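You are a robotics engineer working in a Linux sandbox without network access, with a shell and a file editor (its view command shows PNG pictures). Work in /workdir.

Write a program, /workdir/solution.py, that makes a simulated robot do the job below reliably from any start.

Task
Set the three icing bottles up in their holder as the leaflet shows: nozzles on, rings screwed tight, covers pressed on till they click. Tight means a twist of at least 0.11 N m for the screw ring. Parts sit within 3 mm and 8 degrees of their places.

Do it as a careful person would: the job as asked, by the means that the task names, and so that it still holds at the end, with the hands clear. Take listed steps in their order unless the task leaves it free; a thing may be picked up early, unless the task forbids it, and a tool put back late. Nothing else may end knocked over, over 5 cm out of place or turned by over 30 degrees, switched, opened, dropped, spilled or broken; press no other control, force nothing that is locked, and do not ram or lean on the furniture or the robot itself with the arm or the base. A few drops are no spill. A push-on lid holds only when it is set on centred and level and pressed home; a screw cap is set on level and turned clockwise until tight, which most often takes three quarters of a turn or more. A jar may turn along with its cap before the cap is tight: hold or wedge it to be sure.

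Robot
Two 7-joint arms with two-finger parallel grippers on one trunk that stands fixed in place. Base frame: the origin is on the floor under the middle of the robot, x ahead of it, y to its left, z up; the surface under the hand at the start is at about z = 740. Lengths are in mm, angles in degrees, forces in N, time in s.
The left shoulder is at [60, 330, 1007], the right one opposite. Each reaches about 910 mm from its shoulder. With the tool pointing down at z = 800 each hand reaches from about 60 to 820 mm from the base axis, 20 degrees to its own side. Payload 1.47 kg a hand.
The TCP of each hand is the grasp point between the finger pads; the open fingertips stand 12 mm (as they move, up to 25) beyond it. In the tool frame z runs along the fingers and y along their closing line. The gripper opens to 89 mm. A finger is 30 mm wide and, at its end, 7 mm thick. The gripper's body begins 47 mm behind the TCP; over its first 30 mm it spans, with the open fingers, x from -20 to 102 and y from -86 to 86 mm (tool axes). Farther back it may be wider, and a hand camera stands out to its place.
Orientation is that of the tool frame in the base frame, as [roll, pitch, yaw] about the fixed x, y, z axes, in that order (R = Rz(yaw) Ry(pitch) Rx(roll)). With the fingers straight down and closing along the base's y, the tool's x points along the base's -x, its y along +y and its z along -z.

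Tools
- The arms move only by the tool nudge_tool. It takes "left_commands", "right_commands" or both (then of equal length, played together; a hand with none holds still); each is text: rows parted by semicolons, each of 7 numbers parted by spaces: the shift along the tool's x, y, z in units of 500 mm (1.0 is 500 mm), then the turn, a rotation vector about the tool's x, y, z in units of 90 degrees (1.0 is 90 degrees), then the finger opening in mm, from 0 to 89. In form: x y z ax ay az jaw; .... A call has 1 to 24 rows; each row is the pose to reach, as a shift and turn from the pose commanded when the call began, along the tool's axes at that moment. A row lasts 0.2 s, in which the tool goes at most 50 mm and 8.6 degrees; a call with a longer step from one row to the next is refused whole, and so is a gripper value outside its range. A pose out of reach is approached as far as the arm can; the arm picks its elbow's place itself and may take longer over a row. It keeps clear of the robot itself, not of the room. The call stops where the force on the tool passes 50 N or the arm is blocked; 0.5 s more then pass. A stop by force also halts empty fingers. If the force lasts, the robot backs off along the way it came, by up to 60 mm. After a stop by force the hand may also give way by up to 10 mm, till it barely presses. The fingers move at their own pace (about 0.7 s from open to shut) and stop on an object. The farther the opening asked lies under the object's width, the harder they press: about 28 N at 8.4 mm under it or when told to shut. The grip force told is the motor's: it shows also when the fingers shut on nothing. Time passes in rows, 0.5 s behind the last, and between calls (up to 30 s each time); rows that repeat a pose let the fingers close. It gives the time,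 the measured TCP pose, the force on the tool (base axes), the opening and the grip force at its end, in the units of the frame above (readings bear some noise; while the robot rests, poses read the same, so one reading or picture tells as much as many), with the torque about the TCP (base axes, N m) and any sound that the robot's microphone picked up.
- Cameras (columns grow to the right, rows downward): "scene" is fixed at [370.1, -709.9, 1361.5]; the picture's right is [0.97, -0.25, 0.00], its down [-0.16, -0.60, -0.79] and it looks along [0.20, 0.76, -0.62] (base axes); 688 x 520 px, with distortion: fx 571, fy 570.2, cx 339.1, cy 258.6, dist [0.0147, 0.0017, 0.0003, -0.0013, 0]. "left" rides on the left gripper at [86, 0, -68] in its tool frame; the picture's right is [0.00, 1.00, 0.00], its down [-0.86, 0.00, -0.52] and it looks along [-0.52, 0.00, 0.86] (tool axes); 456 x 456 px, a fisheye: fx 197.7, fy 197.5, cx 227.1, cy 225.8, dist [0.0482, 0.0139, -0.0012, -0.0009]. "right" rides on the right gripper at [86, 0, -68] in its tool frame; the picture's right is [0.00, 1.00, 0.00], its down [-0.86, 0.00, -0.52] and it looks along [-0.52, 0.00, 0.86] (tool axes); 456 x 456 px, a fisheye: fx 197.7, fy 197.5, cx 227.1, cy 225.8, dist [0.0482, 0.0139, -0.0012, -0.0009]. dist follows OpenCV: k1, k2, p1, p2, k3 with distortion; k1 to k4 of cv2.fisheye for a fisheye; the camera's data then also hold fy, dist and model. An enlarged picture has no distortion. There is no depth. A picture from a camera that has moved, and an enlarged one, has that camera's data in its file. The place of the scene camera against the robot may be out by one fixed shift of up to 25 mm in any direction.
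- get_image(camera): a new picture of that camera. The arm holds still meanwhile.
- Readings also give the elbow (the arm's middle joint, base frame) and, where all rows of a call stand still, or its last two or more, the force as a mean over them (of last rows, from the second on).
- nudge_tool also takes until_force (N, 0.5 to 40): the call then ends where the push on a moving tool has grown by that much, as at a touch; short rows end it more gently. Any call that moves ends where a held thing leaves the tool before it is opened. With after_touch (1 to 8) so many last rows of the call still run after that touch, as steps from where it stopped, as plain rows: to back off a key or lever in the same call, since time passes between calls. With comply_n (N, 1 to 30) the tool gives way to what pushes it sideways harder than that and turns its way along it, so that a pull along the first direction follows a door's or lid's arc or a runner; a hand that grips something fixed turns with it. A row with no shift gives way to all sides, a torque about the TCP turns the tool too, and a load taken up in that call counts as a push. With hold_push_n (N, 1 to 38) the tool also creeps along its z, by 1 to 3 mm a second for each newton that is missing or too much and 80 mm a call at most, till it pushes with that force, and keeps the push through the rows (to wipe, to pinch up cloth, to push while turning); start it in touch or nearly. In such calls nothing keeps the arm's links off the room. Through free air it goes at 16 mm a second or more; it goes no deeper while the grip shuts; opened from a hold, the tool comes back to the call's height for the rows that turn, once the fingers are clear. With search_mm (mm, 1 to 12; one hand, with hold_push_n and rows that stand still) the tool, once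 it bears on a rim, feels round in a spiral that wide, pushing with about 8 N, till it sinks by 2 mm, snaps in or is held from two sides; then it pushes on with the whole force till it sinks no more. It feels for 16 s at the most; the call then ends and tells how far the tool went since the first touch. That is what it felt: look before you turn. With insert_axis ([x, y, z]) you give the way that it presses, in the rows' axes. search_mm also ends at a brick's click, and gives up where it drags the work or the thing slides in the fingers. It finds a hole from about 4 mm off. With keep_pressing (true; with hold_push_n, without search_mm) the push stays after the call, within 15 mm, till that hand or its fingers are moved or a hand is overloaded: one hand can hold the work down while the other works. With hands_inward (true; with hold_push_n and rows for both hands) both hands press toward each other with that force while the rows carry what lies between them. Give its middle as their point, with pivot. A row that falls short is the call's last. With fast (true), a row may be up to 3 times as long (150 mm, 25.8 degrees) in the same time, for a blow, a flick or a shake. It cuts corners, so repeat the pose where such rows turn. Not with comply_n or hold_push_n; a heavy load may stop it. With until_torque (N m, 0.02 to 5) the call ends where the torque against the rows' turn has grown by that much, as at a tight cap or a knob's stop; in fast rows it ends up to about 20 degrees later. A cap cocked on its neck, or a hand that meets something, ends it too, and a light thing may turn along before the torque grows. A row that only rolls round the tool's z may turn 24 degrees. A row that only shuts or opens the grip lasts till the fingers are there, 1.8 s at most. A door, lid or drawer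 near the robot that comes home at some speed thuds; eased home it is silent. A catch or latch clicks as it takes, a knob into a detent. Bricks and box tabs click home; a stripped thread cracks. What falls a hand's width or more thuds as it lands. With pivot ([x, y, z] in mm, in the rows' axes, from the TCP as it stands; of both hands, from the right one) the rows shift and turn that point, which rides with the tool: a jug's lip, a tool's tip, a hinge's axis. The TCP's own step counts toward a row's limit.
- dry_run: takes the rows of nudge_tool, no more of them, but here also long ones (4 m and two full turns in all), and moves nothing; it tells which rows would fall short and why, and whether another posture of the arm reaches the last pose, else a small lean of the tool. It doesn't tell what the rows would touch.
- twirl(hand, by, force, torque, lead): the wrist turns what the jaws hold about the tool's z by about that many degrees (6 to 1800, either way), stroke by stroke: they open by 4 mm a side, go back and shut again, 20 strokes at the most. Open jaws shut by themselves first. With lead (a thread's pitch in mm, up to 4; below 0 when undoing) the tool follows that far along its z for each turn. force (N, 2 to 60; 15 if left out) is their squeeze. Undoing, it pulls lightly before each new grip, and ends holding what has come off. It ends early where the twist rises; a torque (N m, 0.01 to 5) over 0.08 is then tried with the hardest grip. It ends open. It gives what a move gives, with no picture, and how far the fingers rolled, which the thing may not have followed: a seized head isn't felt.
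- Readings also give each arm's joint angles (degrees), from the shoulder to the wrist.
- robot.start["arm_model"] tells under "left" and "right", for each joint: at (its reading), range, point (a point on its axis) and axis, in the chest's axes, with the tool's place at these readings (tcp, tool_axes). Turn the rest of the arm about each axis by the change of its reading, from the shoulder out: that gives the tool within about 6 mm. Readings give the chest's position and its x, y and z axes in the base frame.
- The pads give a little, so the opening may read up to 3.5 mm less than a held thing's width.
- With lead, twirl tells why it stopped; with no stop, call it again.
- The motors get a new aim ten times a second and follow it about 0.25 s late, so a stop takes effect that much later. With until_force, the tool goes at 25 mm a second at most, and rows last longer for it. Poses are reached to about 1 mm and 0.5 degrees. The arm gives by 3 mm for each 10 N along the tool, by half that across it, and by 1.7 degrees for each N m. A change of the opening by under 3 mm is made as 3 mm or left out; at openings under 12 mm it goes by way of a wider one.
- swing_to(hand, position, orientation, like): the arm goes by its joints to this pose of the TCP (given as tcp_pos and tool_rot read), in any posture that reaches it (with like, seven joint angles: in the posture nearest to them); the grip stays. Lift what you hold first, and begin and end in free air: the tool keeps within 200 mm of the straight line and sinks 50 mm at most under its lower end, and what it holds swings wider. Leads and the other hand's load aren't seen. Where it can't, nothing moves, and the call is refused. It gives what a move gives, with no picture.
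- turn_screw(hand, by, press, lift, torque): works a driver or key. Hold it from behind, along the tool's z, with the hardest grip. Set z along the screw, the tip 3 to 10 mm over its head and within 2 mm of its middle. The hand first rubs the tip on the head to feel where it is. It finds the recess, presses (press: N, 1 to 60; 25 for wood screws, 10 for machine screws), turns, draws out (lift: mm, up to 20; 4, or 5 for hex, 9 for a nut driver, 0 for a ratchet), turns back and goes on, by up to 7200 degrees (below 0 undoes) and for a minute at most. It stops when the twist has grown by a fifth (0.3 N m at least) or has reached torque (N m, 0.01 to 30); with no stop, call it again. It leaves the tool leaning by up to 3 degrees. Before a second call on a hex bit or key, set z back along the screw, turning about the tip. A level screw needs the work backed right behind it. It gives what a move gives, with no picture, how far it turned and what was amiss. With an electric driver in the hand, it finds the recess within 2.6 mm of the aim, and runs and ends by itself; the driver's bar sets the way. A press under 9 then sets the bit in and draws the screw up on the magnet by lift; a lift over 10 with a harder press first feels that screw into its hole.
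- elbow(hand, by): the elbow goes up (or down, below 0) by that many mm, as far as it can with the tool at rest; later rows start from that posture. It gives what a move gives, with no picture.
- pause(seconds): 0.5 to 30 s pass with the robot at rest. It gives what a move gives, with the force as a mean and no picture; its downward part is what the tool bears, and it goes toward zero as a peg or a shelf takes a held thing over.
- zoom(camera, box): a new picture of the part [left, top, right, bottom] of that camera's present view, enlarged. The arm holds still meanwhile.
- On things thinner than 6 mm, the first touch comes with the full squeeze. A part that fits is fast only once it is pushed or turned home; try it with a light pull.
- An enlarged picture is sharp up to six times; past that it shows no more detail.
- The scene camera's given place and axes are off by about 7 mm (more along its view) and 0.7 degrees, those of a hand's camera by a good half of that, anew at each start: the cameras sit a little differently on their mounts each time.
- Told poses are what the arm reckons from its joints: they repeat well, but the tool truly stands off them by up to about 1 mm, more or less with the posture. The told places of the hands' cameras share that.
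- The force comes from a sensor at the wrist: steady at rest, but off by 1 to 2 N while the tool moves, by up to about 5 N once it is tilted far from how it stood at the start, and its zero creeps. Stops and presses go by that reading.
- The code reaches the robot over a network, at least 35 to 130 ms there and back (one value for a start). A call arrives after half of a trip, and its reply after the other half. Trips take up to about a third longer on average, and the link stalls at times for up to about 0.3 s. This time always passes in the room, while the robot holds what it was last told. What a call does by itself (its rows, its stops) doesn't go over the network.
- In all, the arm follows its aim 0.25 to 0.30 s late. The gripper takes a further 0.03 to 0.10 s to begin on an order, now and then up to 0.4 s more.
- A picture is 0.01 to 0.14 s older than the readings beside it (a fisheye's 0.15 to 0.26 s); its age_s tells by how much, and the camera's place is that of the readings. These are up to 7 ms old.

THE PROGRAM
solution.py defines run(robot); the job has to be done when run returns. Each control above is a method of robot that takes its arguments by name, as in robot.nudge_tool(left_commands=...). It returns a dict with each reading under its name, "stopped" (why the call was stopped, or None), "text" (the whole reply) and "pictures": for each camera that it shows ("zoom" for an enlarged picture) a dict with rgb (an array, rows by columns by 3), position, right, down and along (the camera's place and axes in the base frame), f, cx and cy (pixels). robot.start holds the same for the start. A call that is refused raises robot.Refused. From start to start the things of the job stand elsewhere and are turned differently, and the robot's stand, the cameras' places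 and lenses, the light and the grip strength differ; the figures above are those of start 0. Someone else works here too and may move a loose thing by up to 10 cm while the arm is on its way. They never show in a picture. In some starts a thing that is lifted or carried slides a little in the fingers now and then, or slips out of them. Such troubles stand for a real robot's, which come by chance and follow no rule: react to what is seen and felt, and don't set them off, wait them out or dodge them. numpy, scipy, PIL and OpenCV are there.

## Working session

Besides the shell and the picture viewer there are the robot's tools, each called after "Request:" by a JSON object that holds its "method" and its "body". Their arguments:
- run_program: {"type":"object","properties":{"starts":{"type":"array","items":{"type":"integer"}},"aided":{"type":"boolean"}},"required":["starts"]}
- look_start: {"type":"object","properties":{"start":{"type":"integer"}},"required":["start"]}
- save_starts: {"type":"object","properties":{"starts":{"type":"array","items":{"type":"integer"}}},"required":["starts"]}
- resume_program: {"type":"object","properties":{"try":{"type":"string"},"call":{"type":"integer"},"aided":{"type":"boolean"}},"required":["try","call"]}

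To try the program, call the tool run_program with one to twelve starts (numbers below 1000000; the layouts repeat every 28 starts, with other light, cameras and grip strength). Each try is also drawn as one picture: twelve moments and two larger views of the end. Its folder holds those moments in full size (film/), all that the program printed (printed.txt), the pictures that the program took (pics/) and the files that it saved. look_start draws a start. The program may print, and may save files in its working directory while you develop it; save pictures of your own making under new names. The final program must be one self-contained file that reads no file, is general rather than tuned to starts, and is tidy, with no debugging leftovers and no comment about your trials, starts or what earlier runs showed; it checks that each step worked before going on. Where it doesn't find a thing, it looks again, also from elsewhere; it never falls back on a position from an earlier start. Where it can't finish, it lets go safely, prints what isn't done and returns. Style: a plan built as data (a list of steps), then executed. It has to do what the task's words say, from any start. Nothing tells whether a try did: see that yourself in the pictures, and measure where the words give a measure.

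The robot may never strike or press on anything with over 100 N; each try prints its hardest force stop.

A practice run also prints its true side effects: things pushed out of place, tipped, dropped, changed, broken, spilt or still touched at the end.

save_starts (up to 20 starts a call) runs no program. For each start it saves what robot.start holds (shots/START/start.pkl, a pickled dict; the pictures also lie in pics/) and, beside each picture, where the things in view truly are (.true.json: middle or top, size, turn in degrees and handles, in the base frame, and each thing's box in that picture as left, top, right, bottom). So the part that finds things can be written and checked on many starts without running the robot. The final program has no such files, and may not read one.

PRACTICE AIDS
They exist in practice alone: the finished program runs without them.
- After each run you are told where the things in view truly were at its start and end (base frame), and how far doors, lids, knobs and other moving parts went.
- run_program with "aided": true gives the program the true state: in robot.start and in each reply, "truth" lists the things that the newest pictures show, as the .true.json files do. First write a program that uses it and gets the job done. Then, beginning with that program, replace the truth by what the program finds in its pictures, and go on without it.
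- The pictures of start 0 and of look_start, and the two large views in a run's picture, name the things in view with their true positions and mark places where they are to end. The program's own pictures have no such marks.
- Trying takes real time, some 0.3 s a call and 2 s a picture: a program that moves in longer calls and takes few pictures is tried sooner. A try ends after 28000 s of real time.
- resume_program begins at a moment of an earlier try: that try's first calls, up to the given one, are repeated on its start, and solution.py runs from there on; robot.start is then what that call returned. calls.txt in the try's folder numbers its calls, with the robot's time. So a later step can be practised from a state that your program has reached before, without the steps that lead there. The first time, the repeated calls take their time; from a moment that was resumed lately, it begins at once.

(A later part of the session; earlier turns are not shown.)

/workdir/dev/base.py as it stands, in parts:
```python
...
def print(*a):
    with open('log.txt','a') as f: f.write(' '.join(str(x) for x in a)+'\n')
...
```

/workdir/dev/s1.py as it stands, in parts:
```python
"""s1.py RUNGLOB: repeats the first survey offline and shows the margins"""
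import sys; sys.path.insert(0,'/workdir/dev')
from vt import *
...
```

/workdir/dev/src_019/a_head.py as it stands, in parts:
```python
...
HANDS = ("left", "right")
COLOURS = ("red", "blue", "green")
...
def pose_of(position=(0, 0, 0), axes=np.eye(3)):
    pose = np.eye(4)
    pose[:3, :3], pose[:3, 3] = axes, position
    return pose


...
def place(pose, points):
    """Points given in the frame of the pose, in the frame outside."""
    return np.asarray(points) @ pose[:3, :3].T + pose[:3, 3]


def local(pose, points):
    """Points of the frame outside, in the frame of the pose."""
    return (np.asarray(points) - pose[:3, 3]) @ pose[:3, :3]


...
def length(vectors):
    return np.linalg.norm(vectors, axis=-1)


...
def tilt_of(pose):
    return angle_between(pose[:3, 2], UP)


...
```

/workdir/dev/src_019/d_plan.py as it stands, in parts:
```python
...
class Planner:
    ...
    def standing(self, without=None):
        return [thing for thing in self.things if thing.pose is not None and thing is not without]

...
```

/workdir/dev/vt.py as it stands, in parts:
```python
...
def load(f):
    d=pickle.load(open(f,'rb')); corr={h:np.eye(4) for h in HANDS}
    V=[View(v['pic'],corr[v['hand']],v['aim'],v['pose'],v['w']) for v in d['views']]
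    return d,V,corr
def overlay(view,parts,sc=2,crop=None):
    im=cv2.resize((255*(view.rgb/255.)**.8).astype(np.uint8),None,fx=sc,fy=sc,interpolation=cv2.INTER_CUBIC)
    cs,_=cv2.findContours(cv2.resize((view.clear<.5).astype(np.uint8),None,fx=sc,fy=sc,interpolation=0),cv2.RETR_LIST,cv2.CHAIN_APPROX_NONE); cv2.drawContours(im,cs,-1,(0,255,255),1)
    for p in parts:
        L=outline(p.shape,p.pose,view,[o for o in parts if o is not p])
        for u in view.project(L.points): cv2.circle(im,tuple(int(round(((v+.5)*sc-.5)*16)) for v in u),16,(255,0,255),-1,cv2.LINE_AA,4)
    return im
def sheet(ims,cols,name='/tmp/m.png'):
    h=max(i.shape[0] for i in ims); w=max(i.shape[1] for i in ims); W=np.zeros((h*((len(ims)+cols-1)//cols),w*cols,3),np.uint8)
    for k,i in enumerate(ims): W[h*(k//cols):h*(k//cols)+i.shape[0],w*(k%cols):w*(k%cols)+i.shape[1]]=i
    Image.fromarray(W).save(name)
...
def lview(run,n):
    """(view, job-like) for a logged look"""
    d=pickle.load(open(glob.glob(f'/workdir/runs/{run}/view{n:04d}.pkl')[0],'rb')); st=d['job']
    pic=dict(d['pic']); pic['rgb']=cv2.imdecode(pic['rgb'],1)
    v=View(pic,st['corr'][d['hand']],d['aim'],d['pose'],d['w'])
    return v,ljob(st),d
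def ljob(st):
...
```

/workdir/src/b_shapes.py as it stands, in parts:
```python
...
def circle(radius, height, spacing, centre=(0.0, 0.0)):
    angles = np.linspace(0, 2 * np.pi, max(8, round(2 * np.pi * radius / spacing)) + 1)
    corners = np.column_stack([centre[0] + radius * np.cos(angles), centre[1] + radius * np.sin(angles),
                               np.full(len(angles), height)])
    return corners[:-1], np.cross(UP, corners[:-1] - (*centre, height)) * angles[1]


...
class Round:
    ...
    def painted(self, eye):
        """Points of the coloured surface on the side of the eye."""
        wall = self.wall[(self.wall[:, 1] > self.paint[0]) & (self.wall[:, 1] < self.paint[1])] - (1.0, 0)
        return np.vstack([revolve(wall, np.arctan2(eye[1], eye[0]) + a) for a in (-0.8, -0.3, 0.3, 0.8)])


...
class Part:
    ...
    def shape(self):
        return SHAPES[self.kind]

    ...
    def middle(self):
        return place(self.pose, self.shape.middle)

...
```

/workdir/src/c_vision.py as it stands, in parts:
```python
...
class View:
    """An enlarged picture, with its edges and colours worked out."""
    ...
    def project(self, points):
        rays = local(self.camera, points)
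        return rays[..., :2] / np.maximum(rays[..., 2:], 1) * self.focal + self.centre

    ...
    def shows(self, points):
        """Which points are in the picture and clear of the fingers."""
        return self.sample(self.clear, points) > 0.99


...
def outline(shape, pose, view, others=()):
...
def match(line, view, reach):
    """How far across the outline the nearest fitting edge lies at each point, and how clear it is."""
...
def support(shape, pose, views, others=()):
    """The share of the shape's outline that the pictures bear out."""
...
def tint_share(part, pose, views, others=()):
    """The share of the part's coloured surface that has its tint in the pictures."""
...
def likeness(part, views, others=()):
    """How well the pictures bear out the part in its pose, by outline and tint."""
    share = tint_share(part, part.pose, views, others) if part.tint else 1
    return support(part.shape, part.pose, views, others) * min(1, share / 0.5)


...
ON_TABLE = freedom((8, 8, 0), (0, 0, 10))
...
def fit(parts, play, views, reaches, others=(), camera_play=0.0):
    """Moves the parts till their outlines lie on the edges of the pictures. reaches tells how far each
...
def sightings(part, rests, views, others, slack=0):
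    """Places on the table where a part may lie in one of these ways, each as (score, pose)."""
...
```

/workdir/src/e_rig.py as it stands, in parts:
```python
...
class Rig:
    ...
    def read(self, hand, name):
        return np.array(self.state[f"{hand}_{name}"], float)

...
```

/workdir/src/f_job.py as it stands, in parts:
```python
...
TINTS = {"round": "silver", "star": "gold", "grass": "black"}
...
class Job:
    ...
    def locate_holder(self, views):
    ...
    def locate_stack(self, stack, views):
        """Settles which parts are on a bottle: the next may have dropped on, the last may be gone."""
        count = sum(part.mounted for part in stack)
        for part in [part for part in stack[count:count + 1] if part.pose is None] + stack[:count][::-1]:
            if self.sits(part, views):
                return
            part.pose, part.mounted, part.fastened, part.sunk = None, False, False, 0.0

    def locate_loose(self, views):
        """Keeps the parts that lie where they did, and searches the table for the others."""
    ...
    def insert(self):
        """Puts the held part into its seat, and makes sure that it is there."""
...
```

View /tmp/m.png

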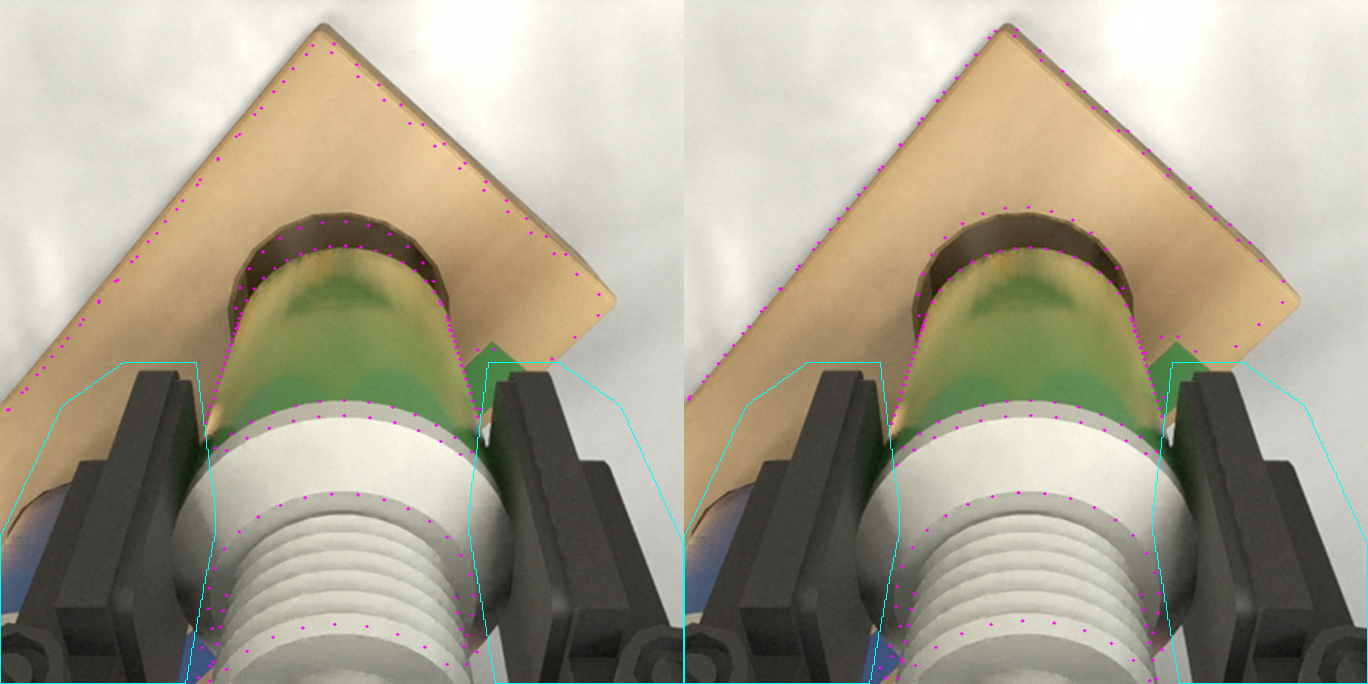

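```bash
cd /workdir && cat dev/s1.py; cat > dev/s2.py <<'E'
"""helpers: replay a logged survey"""
import sys,re; sys.path.insert(0,'/workdir/dev')
from vt import *
def surveys(run):
    L=open(f'/workdir/runs/{run}/log.txt').read().splitlines(); out=[]
    for l in L:
        if re.match(r'\s*(== )?survey\(',l): out.append([])
        m=re.match(r'\s*#(\d+) look . r=175',l)
        if m: out[-1].append(int(m.group(1)))
    return [o for o in out if len(o)==16]
def survey_views(run,ns):
    v,job,d=lview(run,ns[-1]); V=[]; truth={}
    for n in ns:
        d=pickle.load(open(f'/workdir/runs/{run}/view{n:04d}.pkl','rb')); pic=dict(d['pic']); pic['rgb']=cv2.imdecode(pic['rgb'],1)
        V.append(View(pic,job.rig.corrections[d['hand']],d['aim'],d['pose'],d['w']))
        for t in d['truth'] or []: truth[(t['name'],tuple(t['centre']))]=t
    return job,V,list(truth.values())
def terr(truth,part,pose=None):
    key={"holder":"holder","bottle":"icing bottle","ring":"screw ring","cover":"nozzle cover"}.get(part.kind,part.kind+" nozzle")
    m=place(part.pose if pose is None else pose,part.shape.middle)
    return min([length(m-t['centre']) for t in truth if key in t['name']]+[999])
E
cat > /tmp/c4.py <<'E'
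import sys; sys.path.insert(0,'/workdir/dev')
from s2 import *
run='019_start12'; ss=surveys(run); print(ss)
job,V,truth=survey_views(run,ss[1]); p=job.parts['round','red']; others=job.planner.standing(p)
fit([p], ON_TABLE, V, (3, 2, 1, 0.5), others); print(p.middle,support(p.shape,p.pose,V,others),tint_share(p,p.pose,V,others),likeness(p,V,others))
S_=sorted(sightings(p,p.shape.rests,V,others),key=lambda s:-s[0])
for s,pose in S_[:8]: print(round(s,3),place(pose,p.shape.middle).round(),round(tilt_of(pose)))
ph=replace(p,pose=S_[0][1]); ims=[]
for q in (p,ph):
  for v in V:
    if v.shows(q.middle[None])[0]:
        im=overlay(v,[q],3); c=(v.project(q.middle)*3).astype(int); im=np.pad(im,((120,120),(120,120),(0,0)))[c[1]:c[1]+240,c[0]:c[0]+240].copy()
        cv2.putText(im,f"{support(q.shape,q.pose,[v],others):.2f} {tint_share(q,q.pose,[v],others):.2f}",(5,20),0,.6,(255,255,0),2); ims.append(im)
v,j,d=lview(run,120); ims.append(cv2.resize(overlay(v,[],1),(240,240)));v,j,d=lview(run,118); ims.append(cv2.resize(overlay(v,[],1),(240,240)))
sheet(ims,5)
E
python3 /tmp/c4.py
```

```text
"""s1.py RUNGLOB: repeats the first survey offline and shows the margins"""
import sys; sys.path.insert(0,'/workdir/dev')
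from vt import *
for run in sorted(glob.glob(f'/workdir/runs/{sys.argv[1]}*')):
    ns=sorted(int(f[-8:-4]) for f in glob.glob(run+'/view*'))[:16]; run=run.split('/')[-1]
    job=ljob(run+'/state0000.pkl'); V=[]; truth=None
    for n in ns:
        v,_,d=lview(run,n); v.correction=job.rig.corrections[d['hand']]; V.append(v)
    t=time.time(); job.surveys=1
    job.calibrate(V); job.locate_holder(V)
    for s in job.stacks.values(): job.locate_stack(s,V)
    job.locate_loose(V); t=time.time()-t
    ref=ljob(run+f'/state{ns[-1]:04d}.pkl'); out=[]
    for p,q in zip(job.planner.things,ref.planner.things):
        if p.pose is None: out.append(f'{p}:NONE'); continue
        l=likeness(p,V,job.planner.standing(p)); e=length(p.middle-q.middle) if q.pose is not None else 999
        if l<.42 or e>2: out.append(f'{p}:{l:.2f}/{e:.0f}')
    print(run,f'{t:.0f}s',out,flush=True)
[[3, 4, 6, 7, 9, 10, 12, 13, 16, 17, 19, 20, 22, 23, 25, 26], [74, 75, 77, 78, 80, 81, 83, 84, 87, 88, 90, 91, 93, 94, 96, 97], [123, 124, 126, 127, 129, 130, 132, 133, 136, 137, 139, 140, 142, 143, 145, 146], [158, 159, 161, 162, 164, 165, 167, 168, 171, 172, 174, 175, 177, 178, 180, 181], [423, 424, 426, 427, 429, 430, 432, 433, 436, 437, 439, 440, 442, 443, 445, 446], [570, 571, 573, 574, 576, 577, 579, 580, 583, 584, 586, 587, 589, 590, 592, 593], [688, 689, 691, 692, 694, 695, 697, 698, 701, 702, 704, 705, 707, 708, 710, 711], [736, 737, 739, 740, 742, 743, 745, 746, 749, 750, 752, 753, 755, 756, 758, 759]]
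[433.65314348  80.42507893 758.        ] 0.32725947307725595 0.99310344 0.32725947307725595
0.323 [ 810. -346.  748.] 104
0.32 [434.  80. 758.] 0
0.253 [ 594. -262.  748.] 104
0.244 [ 488. -344.  748.] 104
0.218 [ 726. -344.  748.] 104
0.21 [ 396. -326.  748.] 104
0.184 [430.  87. 748.] 104
0.183 [ 596. -265.  758.] 0
```

View /tmp/m.png

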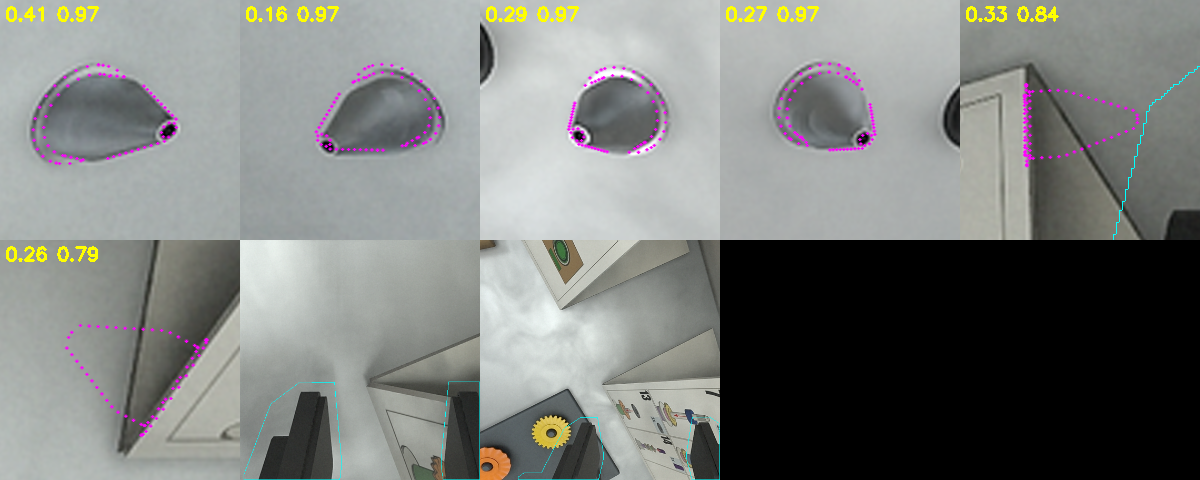

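```bash
cd /workdir && cat > /tmp/c5.py <<'E'
import sys; sys.path.insert(0,'/workdir/dev')
from s2 import *
def sect(shape,pose,views,others,n):
    out=[]
    for view in views:
        line=outline(shape,pose,view,others)
        if len(line.points):
            reach=0.3+0.8*view.pixel
            offsets,clear=match(line,view,reach)
            px=view.project(line.points)-view.project(place(pose,shape.middle))
            out.append((np.degrees(np.arctan2(px[:,1],px[:,0])),line.weights,clear*np.exp(-(offsets/reach)**2/2)))
    return out
rows=[]
part_i=int(sys.argv[1])
runs=sorted(r.split('/')[-1] for r in glob.glob('/workdir/runs/01[89]_start*'))[part_i::2]
for run in runs:
    ss=surveys(run); first=ljob(f'{run}/state{ss[0][-1]:04d}.pkl')
    for k,ns in enumerate(ss[:4]):
        job,V,truth=survey_views(run,ns)
        for h in HANDS: job.rig.corrections[h][:]=first.rig.corrections[h]
        after=glob.glob(f'/workdir/runs/{run}/state{ns[-1]:04d}.pkl')
        if not after: continue
        ref=ljob(f'{run}/state{ns[-1]:04d}.pkl')
        for key,p in ref.parts.items():
            if p.mounted or (k and p.kind in('ring','cover') and p.pose is not None and tilt_of(p.pose)%96<1) : continue
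            if k==0 and p.kind not in TINTS and p.colour!=COLOURS[int(run[9:])%3]: continue
            others=[o for o in ref.planner.standing(p) if o.kind in('holder','bottle') or o.mounted]
            p.missed_at=[]
            for s,pose in sightings(p,p.shape.rests,V,others):
                if s<0.1: continue
                m=place(pose,p.shape.middle); near=[v for v in V if v.shows(m[None])[0]]; around=[o for o in others if length(o.middle-m)<o.shape.size+90]
                rows.append(dict(run=run,k=k,part=str(p),kind=p.kind,s=s,err=terr(truth,p,pose),mid=m,tilt=tilt_of(pose),tint=tint_share(p,pose,near,around),sect=sect(p.shape,pose,near,around,6),
                   dany=min(length(m[:2]-t['centre'][:2]) for t in truth if any(w in t['name'] for w in('bottle','nozzle','screw ring')))))
        print(run,k,len(rows),flush=True)
pickle.dump(rows,open(f'/tmp/rows{part_i}.pkl','wb'))
E
(OMP_NUM_THREADS=1 python3 /tmp/c5.py 0 > /tmp/o0.txt 2>&1 &  OMP_NUM_THREADS=1 python3 /tmp/c5.py 1 > /tmp/o1.txt 2>&1; wait); tail -2 /tmp/o0.txt /tmp/o1.txt
```

```text
tail: option used in invalid context -- 2
```

```bash
cd /workdir && tail -n 2 /tmp/o0.txt; tail -n 2 /tmp/o1.txt; cat > /tmp/c6.py <<'E'
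import pickle,numpy as np
rows=pickle.load(open('/tmp/rows0.pkl','rb'))+pickle.load(open('/tmp/rows1.pkl','rb'))
def old(r): return sum(w@f for a,w,f in r['sect'])/(30+sum(w.sum() for a,w,f in r['sect']))
def mk(n,agg,pool=False):
    def f(r):
        found,total=0,30
        for a,w,fo in r['sect']:
            k=((a+180)/360*n).astype(int)%n
            W=np.bincount(k,w,n); F=np.bincount(k,w*fo,n); ok=W>2
            if ok.sum()<1: continue
            found+=W.sum()*agg(F[ok]/W[ok]); total+=W.sum()
        return found/total
    return f
V={'old':old,'med6':mk(6,np.median),'med8':mk(8,np.median),'sqrt8':mk(8,lambda s:np.sqrt(s).mean()**2),'geo8':mk(8,lambda s:np.exp(np.log(s+.03).mean())-.03),'geo6':mk(6,lambda s:np.exp(np.log(s+.03).mean())-.03),'q30_8':mk(8,lambda s:np.quantile(s,.3)),'geo12':mk(12,lambda s:np.exp(np.log(s+.05).mean())-.05)}
for kind in ('round','star','grass','ring','cover','bottle'):
    R=[r for r in rows if r['kind']==kind]
    print(kind,len(R))
    for name,f in V.items():
        best={}; 
        for r in R:
            s=f(r)*min(1,r['tint']/.5); g=best.setdefault((r['run'],r['k'],r['part']),[0,0,0])
            i=0 if r['err']<4 else 1 if r['dany']>25 else 2
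            g[i]=max(g[i],s)
        a=np.array(list(best.values())); t=a[a[:,0]>0]
        print(f"   {name:6s} n={len(a)}/{len(t)} true min {t[:,0].min():.2f} p10 {np.percentile(t[:,0],10):.2f} med {np.median(t[:,0]):.2f} | phantom max {a[:,1].max():.2f} p90 {np.percentile(a[:,1],90):.2f} | on others max {a[:,2].max():.2f} p90 {np.percentile(a[:,2],90):.2f}")
E
python3 /tmp/c6.py
```

```text
019_start22 0 1057
019_start22 1 1057
019_start21 0 1056
019_start23 0 1110
round 490
   old    n=30/30 true min 0.32 p10 0.34 med 0.40 | phantom max 0.34 p90 0.32 | on others max 0.34 p90 0.28
   med6   n=30/30 true min 0.33 p10 0.34 med 0.40 | phantom max 0.34 p90 0.31 | on others max 0.35 p90 0.30
   med8   n=30/30 true min 0.31 p10 0.34 med 0.41 | phantom max 0.35 p90 0.31 | on others max 0.36 p90 0.29
   sqrt8  n=30/30 true min 0.29 p10 0.34 med 0.42 | phantom max 0.29 p90 0.28 | on others max 0.29 p90 0.27
   geo8   n=30/30 true min 0.28 p10 0.33 med 0.41 | phantom max 0.26 p90 0.23 | on others max 0.29 p90 0.24
   geo6   n=30/30 true min 0.30 p10 0.35 med 0.41 | phantom max 0.31 p90 0.24 | on others max 0.31 p90 0.26
   q30_8  n=30/30 true min 0.27 p10 0.30 med 0.36 | phantom max 0.27 p90 0.18 | on others max 0.29 p90 0.22
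   geo12  n=30/30 true min 0.29 p10 0.33 med 0.40 | phantom max 0.31 p90 0.23 | on others max 0.30 p90 0.25
star 571
   old    n=31/31 true min 0.35 p10 0.41 med 0.46 | phantom max 0.39 p90 0.35 | on others max 0.28 p90 0.25
   med6   n=31/31 true min 0.39 p10 0.41 med 0.47 | phantom max 0.55 p90 0.32 | on others max 0.36 p90 0.21
   med8   n=31/31 true min 0.40 p10 0.43 med 0.47 | phantom max 0.55 p90 0.36 | on others max 0.27 p90 0.24
   sqrt8  n=31/31 true min 0.37 p10 0.39 med 0.46 | phantom max 0.43 p90 0.37 | on others max 0.33 p90 0.22
   geo8   n=31/31 true min 0.35 p10 0.38 med 0.46 | phantom max 0.39 p90 0.34 | on others max 0.31 p90 0.20
   geo6   n=31/31 true min 0.33 p10 0.39 med 0.46 | phantom max 0.43 p90 0.32 | on others max 0.30 p90 0.21
   q30_8  n=31/31 true min 0.29 p10 0.35 med 0.41 | phantom max 0.47 p90 0.29 | on others max 0.21 p90 0.16
   geo12  n=31/31 true min 0.33 p10 0.40 med 0.45 | phantom max 0.42 p90 0.32 | on others max 0.34 p90 0.22
grass 277
   old    n=31/31 true min 0.46 p10 0.52 med 0.59 | phantom max 0.30 p90 0.29 | on others max 0.32 p90 0.24
   med6   n=31/31 true min 0.47 p10 0.53 med 0.59 | phantom max 0.32 p90 0.28 | on others max 0.35 p90 0.23
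   med8   n=31/31 true min 0.47 p10 0.51 med 0.60 | phantom max 0.31 p90 0.25 | on others max 0.32 p90 0.22
   sqrt8  n=31/31 true min 0.45 p10 0.51 med 0.59 | phantom max 0.27 p90 0.26 | on others max 0.29 p90 0.20
   geo8   n=31/31 true min 0.44 p10 0.48 med 0.58 | phantom max 0.23 p90 0.23 | on others max 0.28 p90 0.20
   geo6   n=31/31 true min 0.44 p10 0.48 med 0.58 | phantom max 0.26 p90 0.25 | on others max 0.33 p90 0.20
   q30_8  n=31/31 true min 0.38 p10 0.43 med 0.53 | phantom max 0.20 p90 0.19 | on others max 0.26 p90 0.15
   geo12  n=31/31 true min 0.44 p10 0.47 med 0.58 | phantom max 0.23 p90 0.22 | on others max 0.30 p90 0.19
ring 281
   old    n=20/20 true min 0.46 p10 0.48 med 0.52 | phantom max 0.36 p90 0.32 | on others max 0.37 p90 0.37
   med6   n=20/20 true min 0.48 p10 0.48 med 0.52 | phantom max 0.33 p90 0.32 | on others max 0.39 p90 0.37
   med8   n=20/20 true min 0.46 p10 0.48 med 0.53 | phantom max 0.36 p90 0.29 | on others max 0.39 p90 0.36
   sqrt8  n=20/20 true min 0.45 p10 0.48 med 0.52 | phantom max 0.33 p90 0.23 | on others max 0.36 p90 0.35
   geo8   n=20/20 true min 0.44 p10 0.48 med 0.51 | phantom max 0.30 p90 0.21 | on others max 0.35 p90 0.34
   geo6   n=20/20 true min 0.46 p10 0.48 med 0.52 | phantom max 0.32 p90 0.25 | on others max 0.36 p90 0.35
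   q30_8  n=20/20 true min 0.37 p10 0.43 med 0.47 | phantom max 0.30 p90 0.17 | on others max 0.36 p90 0.30
   geo12  n=20/20 true min 0.44 p10 0.47 med 0.51 | phantom max 0.31 p90 0.23 | on others max 0.35 p90 0.34
cover 318
   old    n=23/23 true min 0.37 p10 0.53 med 0.57 | phantom max 0.28 p90 0.21 | on others max 0.59 p90 0.44
   med6   n=23/23 true min 0.35 p10 0.55 med 0.61 | phantom max 0.36 p90 0.21 | on others max 0.60 p90 0.43
   med8   n=23/23 true min 0.38 p10 0.57 med 0.61 | phantom max 0.28 p90 0.21 | on others max 0.62 p90 0.44
   sqrt8  n=23/23 true min 0.33 p10 0.54 med 0.58 | phantom max 0.24 p90 0.18 | on others max 0.47 p90 0.43
   geo8   n=23/23 true min 0.30 p10 0.53 med 0.57 | phantom max 0.19 p90 0.16 | on others max 0.43 p90 0.41
   geo6   n=23/23 true min 0.32 p10 0.52 med 0.58 | phantom max 0.21 p90 0.18 | on others max 0.45 p90 0.43
   q30_8  n=23/23 true min 0.24 p10 0.46 med 0.54 | phantom max 0.15 p90 0.13 | on others max 0.49 p90 0.42
   geo12  n=23/23 true min 0.30 p10 0.51 med 0.57 | phantom max 0.20 p90 0.16 | on others max 0.46 p90 0.42
bottle 230
   old    n=35/35 true min 0.11 p10 0.34 med 0.54 | phantom max 0.23 p90 0.19 | on others max 0.16 p90 0.16
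   med6   n=35/35 true min 0.10 p10 0.35 med 0.54 | phantom max 0.26 p90 0.19 | on others max 0.18 p90 0.15
   med8   n=35/35 true min 0.11 p10 0.33 med 0.52 | phantom max 0.29 p90 0.17 | on others max 0.19 p90 0.14
   sqrt8  n=35/35 true min 0.11 p10 0.33 med 0.54 | phantom max 0.25 p90 0.18 | on others max 0.17 p90 0.15
   geo8   n=35/35 true min 0.11 p10 0.33 med 0.53 | phantom max 0.23 p90 0.17 | on others max 0.15 p90 0.13
   geo6   n=35/35 true min 0.11 p10 0.33 med 0.53 | phantom max 0.23 p90 0.18 | on others max 0.15 p90 0.14
   q30_8  n=35/35 true min 0.09 p10 0.30 med 0.48 | phantom max 0.15 p90 0.13 | on others max 0.11 p90 0.09
   geo12  n=35/35 true min 0.11 p10 0.33 med 0.53 | phantom max 0.23 p90 0.16 | on others max 0.16 p90 0.14
```

```bash
cd /workdir && cat >> /tmp/c6.py <<'E'
print()
f=V['geo8']
for r in rows:
    s=f(r)*min(1,r['tint']/.5)
    if r['err']>=4 and r['dany']>25 and s>0.25: print('ph',r['run'],r['k'],r['part'],round(s,2),r['mid'].round(),round(r['tilt']))
best={}
for r in rows:
    s=f(r)*min(1,r['tint']/.5)
    if r['err']<4 and s>best.get((r['run'],r['k'],r['part']),(0,))[0]: best[r['run'],r['k'],r['part']]=(s,r)
for k,(s,r) in best.items():
    if s<.36: print('true',k,round(s,2),round(r['tint'],2),r['mid'].round(),round(r['tilt']))
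E
python3 /tmp/c6.py | tail -n +56
```

```text
ph 018_start4 1 star nozzle 0.34 [629. 115. 749.] 103
ph 019_start12 0 red ring 0.3 [ 551. -120.  759.] 90
ph 019_start12 1 star nozzle 0.25 [533. -44. 749.] 103
ph 018_start5 0 star nozzle 0.39 [572. -22. 749.] 103
ph 018_start5 0 star nozzle 0.38 [407.  34. 749.] 103
ph 018_start5 0 star nozzle 0.29 [483. -38. 749.] 103
ph 018_start7 1 round nozzle 0.26 [522. 202. 748.] 104
ph 019_start15 0 star nozzle 0.36 [618. 184. 749.] 103
ph 019_start17 1 star nozzle 0.34 [622. 203. 749.] 103
true ('018_start10', 0, 'blue cover') 0.3 1.0 [470. -62. 755.] 96
true ('018_start4', 0, 'star nozzle') 0.35 0.99 [500. 256. 758.] 0
true ('018_start6', 1, 'blue bottle') 0.36 0.33 [689. 214. 791.] 0
true ('019_start12', 1, 'round nozzle') 0.34 0.99 [434.  80. 758.] 0
true ('019_start12', 1, 'green bottle') 0.24 0.96 [657.  40. 762.] 90
true ('019_start14', 0, 'green bottle') 0.31 0.28 [681. 237. 791.] 0
true ('019_start18', 0, 'round nozzle') 0.28 0.99 [ 412. -186.  758.] 0
true ('018_start11', 1, 'blue bottle') 0.19 0.17 [675. 201. 791.] 0
true ('018_start11', 2, 'round nozzle') 0.36 0.97 [744. 124. 758.] 0
true ('018_start11', 3, 'blue bottle') 0.11 0.09 [675. 201. 791.] 0
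true ('018_start5', 0, 'round nozzle') 0.3 0.99 [706. 229. 758.] 0
true ('018_start7', 2, 'round nozzle') 0.33 0.97 [574. 268. 758.] 0
true ('018_start9', 0, 'round nozzle') 0.36 0.99 [ 661. -214.  758.] 0
true ('019_start13', 0, 'round nozzle') 0.31 0.87 [694. 168. 758.] 0
true ('019_start23', 0, 'star nozzle') 0.35 0.99 [482. 199. 758.] 0
```

```bash
cd /workdir && grep -n "TROUBLE in mount\|blue bottle (\|== survey" runs/018_start11/log.txt | cut -c1-170 | head -30; cat > /tmp/c4.py <<'E'
import sys; sys.path.insert(0,'/workdir/dev')
from s2 import *
run='018_start11'; ss=surveys(run)
for k in (1,3):
    job,V,truth=survey_views(run,ss[k]); print([ (t['centre'],t['tilt'],t['yaw']) for t in truth if 'icing' in t['name']])
    job.surveys=k+1; job.locate_holder(V)
    for s in job.stacks.values(): job.locate_stack(s,V)
    job.locate_loose(V)
    print([(str(p),p.pose is not None and (round(terr(truth,p)),round(likeness(p,V,job.planner.standing(p)),2))) for p in job.parts.values() if not p.mounted])
E
python3 /tmp/c4.py
```

```text
1:== survey() [call 0, t=0]
37:      blue bottle ([887.7, 466.4, 762.0], 90) m=False err=[213.7, 264.4, -29.0] ttilt=0
83:  TROUBLE in mount(blue bottle) no arm can bring the blue bottle to its place
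85:== survey() [call 43, t=70]
119:      blue bottle ([887.8, 464.5, 762.0], 90) m=False err=[213.8, 262.5, -29.0] ttilt=0
129:  TROUBLE in mount(blue bottle) no arm can bring the blue bottle to its place
131:== survey() [call 68, t=122]
165:      blue bottle ([898.8, 452.5, 762.0], 90) m=False err=[224.8, 250.5, -29.0] ttilt=0
175:  TROUBLE in mount(blue bottle) no arm can bring the blue bottle to its place
177:== survey() [call 93, t=174]
211:      blue bottle ([883.9, 465.4, 762.0], 90) m=False err=[209.9, 263.4, -29.0] ttilt=0
221:  TROUBLE in mount(blue bottle) no arm can bring the blue bottle to its place
223:== survey() [call 118, t=225]
257:      blue bottle ([674.8, 200.8, 791.0], 0) m=False err=[0.8, -1.2, 0.0] ttilt=0
957:      blue bottle ([644.2, 17.8, 797.0], 0) m=True err=[1.2, -1.2, 0.0] ttilt=0
[([633.0, 104.0, 797.0], 0, -139.0), ([674.0, 202.0, 791.0], 0, -20.0), ([473.0, 75.0, 791.0], 0, -112.0)]
[('round nozzle', (1, np.float64(0.4))), ('red ring', (1, np.float64(0.56))), ('red cover', (1, np.float64(0.45))), ('blue bottle', (1, np.float64(0.35))), ('star nozzle', (1, np.float64(0.52))), ('blue ring', (1, np.float64(0.5))), ('blue cover', (1, np.float64(0.42))), ('green bottle', (1, np.float64(0.54))), ('grass nozzle', (1, np.float64(0.66))), ('green ring', (1, np.float64(0.44))), ('green cover', (1, np.float64(0.49)))]
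[([633.0, 104.0, 797.0], 0, -139.0), ([674.0, 202.0, 791.0], 0, -20.0), ([473.0, 75.0, 791.0], 0, -112.0)]
[('round nozzle', (1, np.float64(0.43))), ('red ring', (1, np.float64(0.55))), ('red cover', (1, np.float64(0.53))), ('blue bottle', False), ('star nozzle', (1, np.float64(0.47))), ('blue ring', (1, np.float64(0.51))), ('blue cover', (1, np.float64(0.51))), ('green bottle', (2, np.float64(0.6))), ('grass nozzle', (1, np.float64(0.65))), ('green ring', (1, np.float64(0.5))), ('green cover', (1, np.float64(0.52)))]
```

```bash
cd /workdir && cat > /tmp/c4.py <<'E'
import sys; sys.path.insert(0,'/workdir/dev')
from s2 import *
ims=[]
for run,k,col,xy in (('018_start11',3,'blue',(674.5,201)),('018_start11',0,'blue',(674.5,201)),('019_start14',0,'green',(681,237)),('018_start6',1,'blue',(689,214))):
    ss=surveys(run); job,V,truth=survey_views(run,ss[k]); ref=ljob(f'{run}/state{ss[0][-1]:04d}.pkl')
    for h in HANDS: job.rig.corrections[h][:]=ref.rig.corrections[h]
    q=job.parts['bottle',col]; q.pose=pose_of((*xy,740)); fit([q],ON_TABLE,V,(2,1,.5)); print(run,k,support(q.shape,q.pose,V),tint_share(q,q.pose,V))
    row=[]
    for v in V:
        if v.shows(q.middle[None])[0]:
            im=overlay(v,[],1.3); c=(v.project(q.middle)*1.3).astype(int)
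            for u in v.project(place(q.pose,q.shape.painted(local(q.pose,v.eye)))): cv2.circle(im,tuple((u*1.3).astype(int)),0,(255,0,255),-1)
            im=np.pad(im,((110,110),(110,110),(0,0)))[c[1]:c[1]+220,c[0]:c[0]+220].copy()
            cv2.putText(im,f"{support(q.shape,q.pose,[v]):.2f} {tint_share(q,q.pose,[v]):.2f}",(5,20),0,.6,(255,255,0),2); row.append(im)
    ims+=(row+[np.zeros((220,220,3),np.uint8)]*6)[:6]
sheet(ims,6)
E
python3 /tmp/c4.py
```

```text
018_start11 3 0.5896754979566019 0.15226975
018_start11 0 0.6071674909408629 0.33668968
019_start14 0 0.5885375388908992 0.28331077
018_start6 1 0.5657101977179942 0.38605127
```

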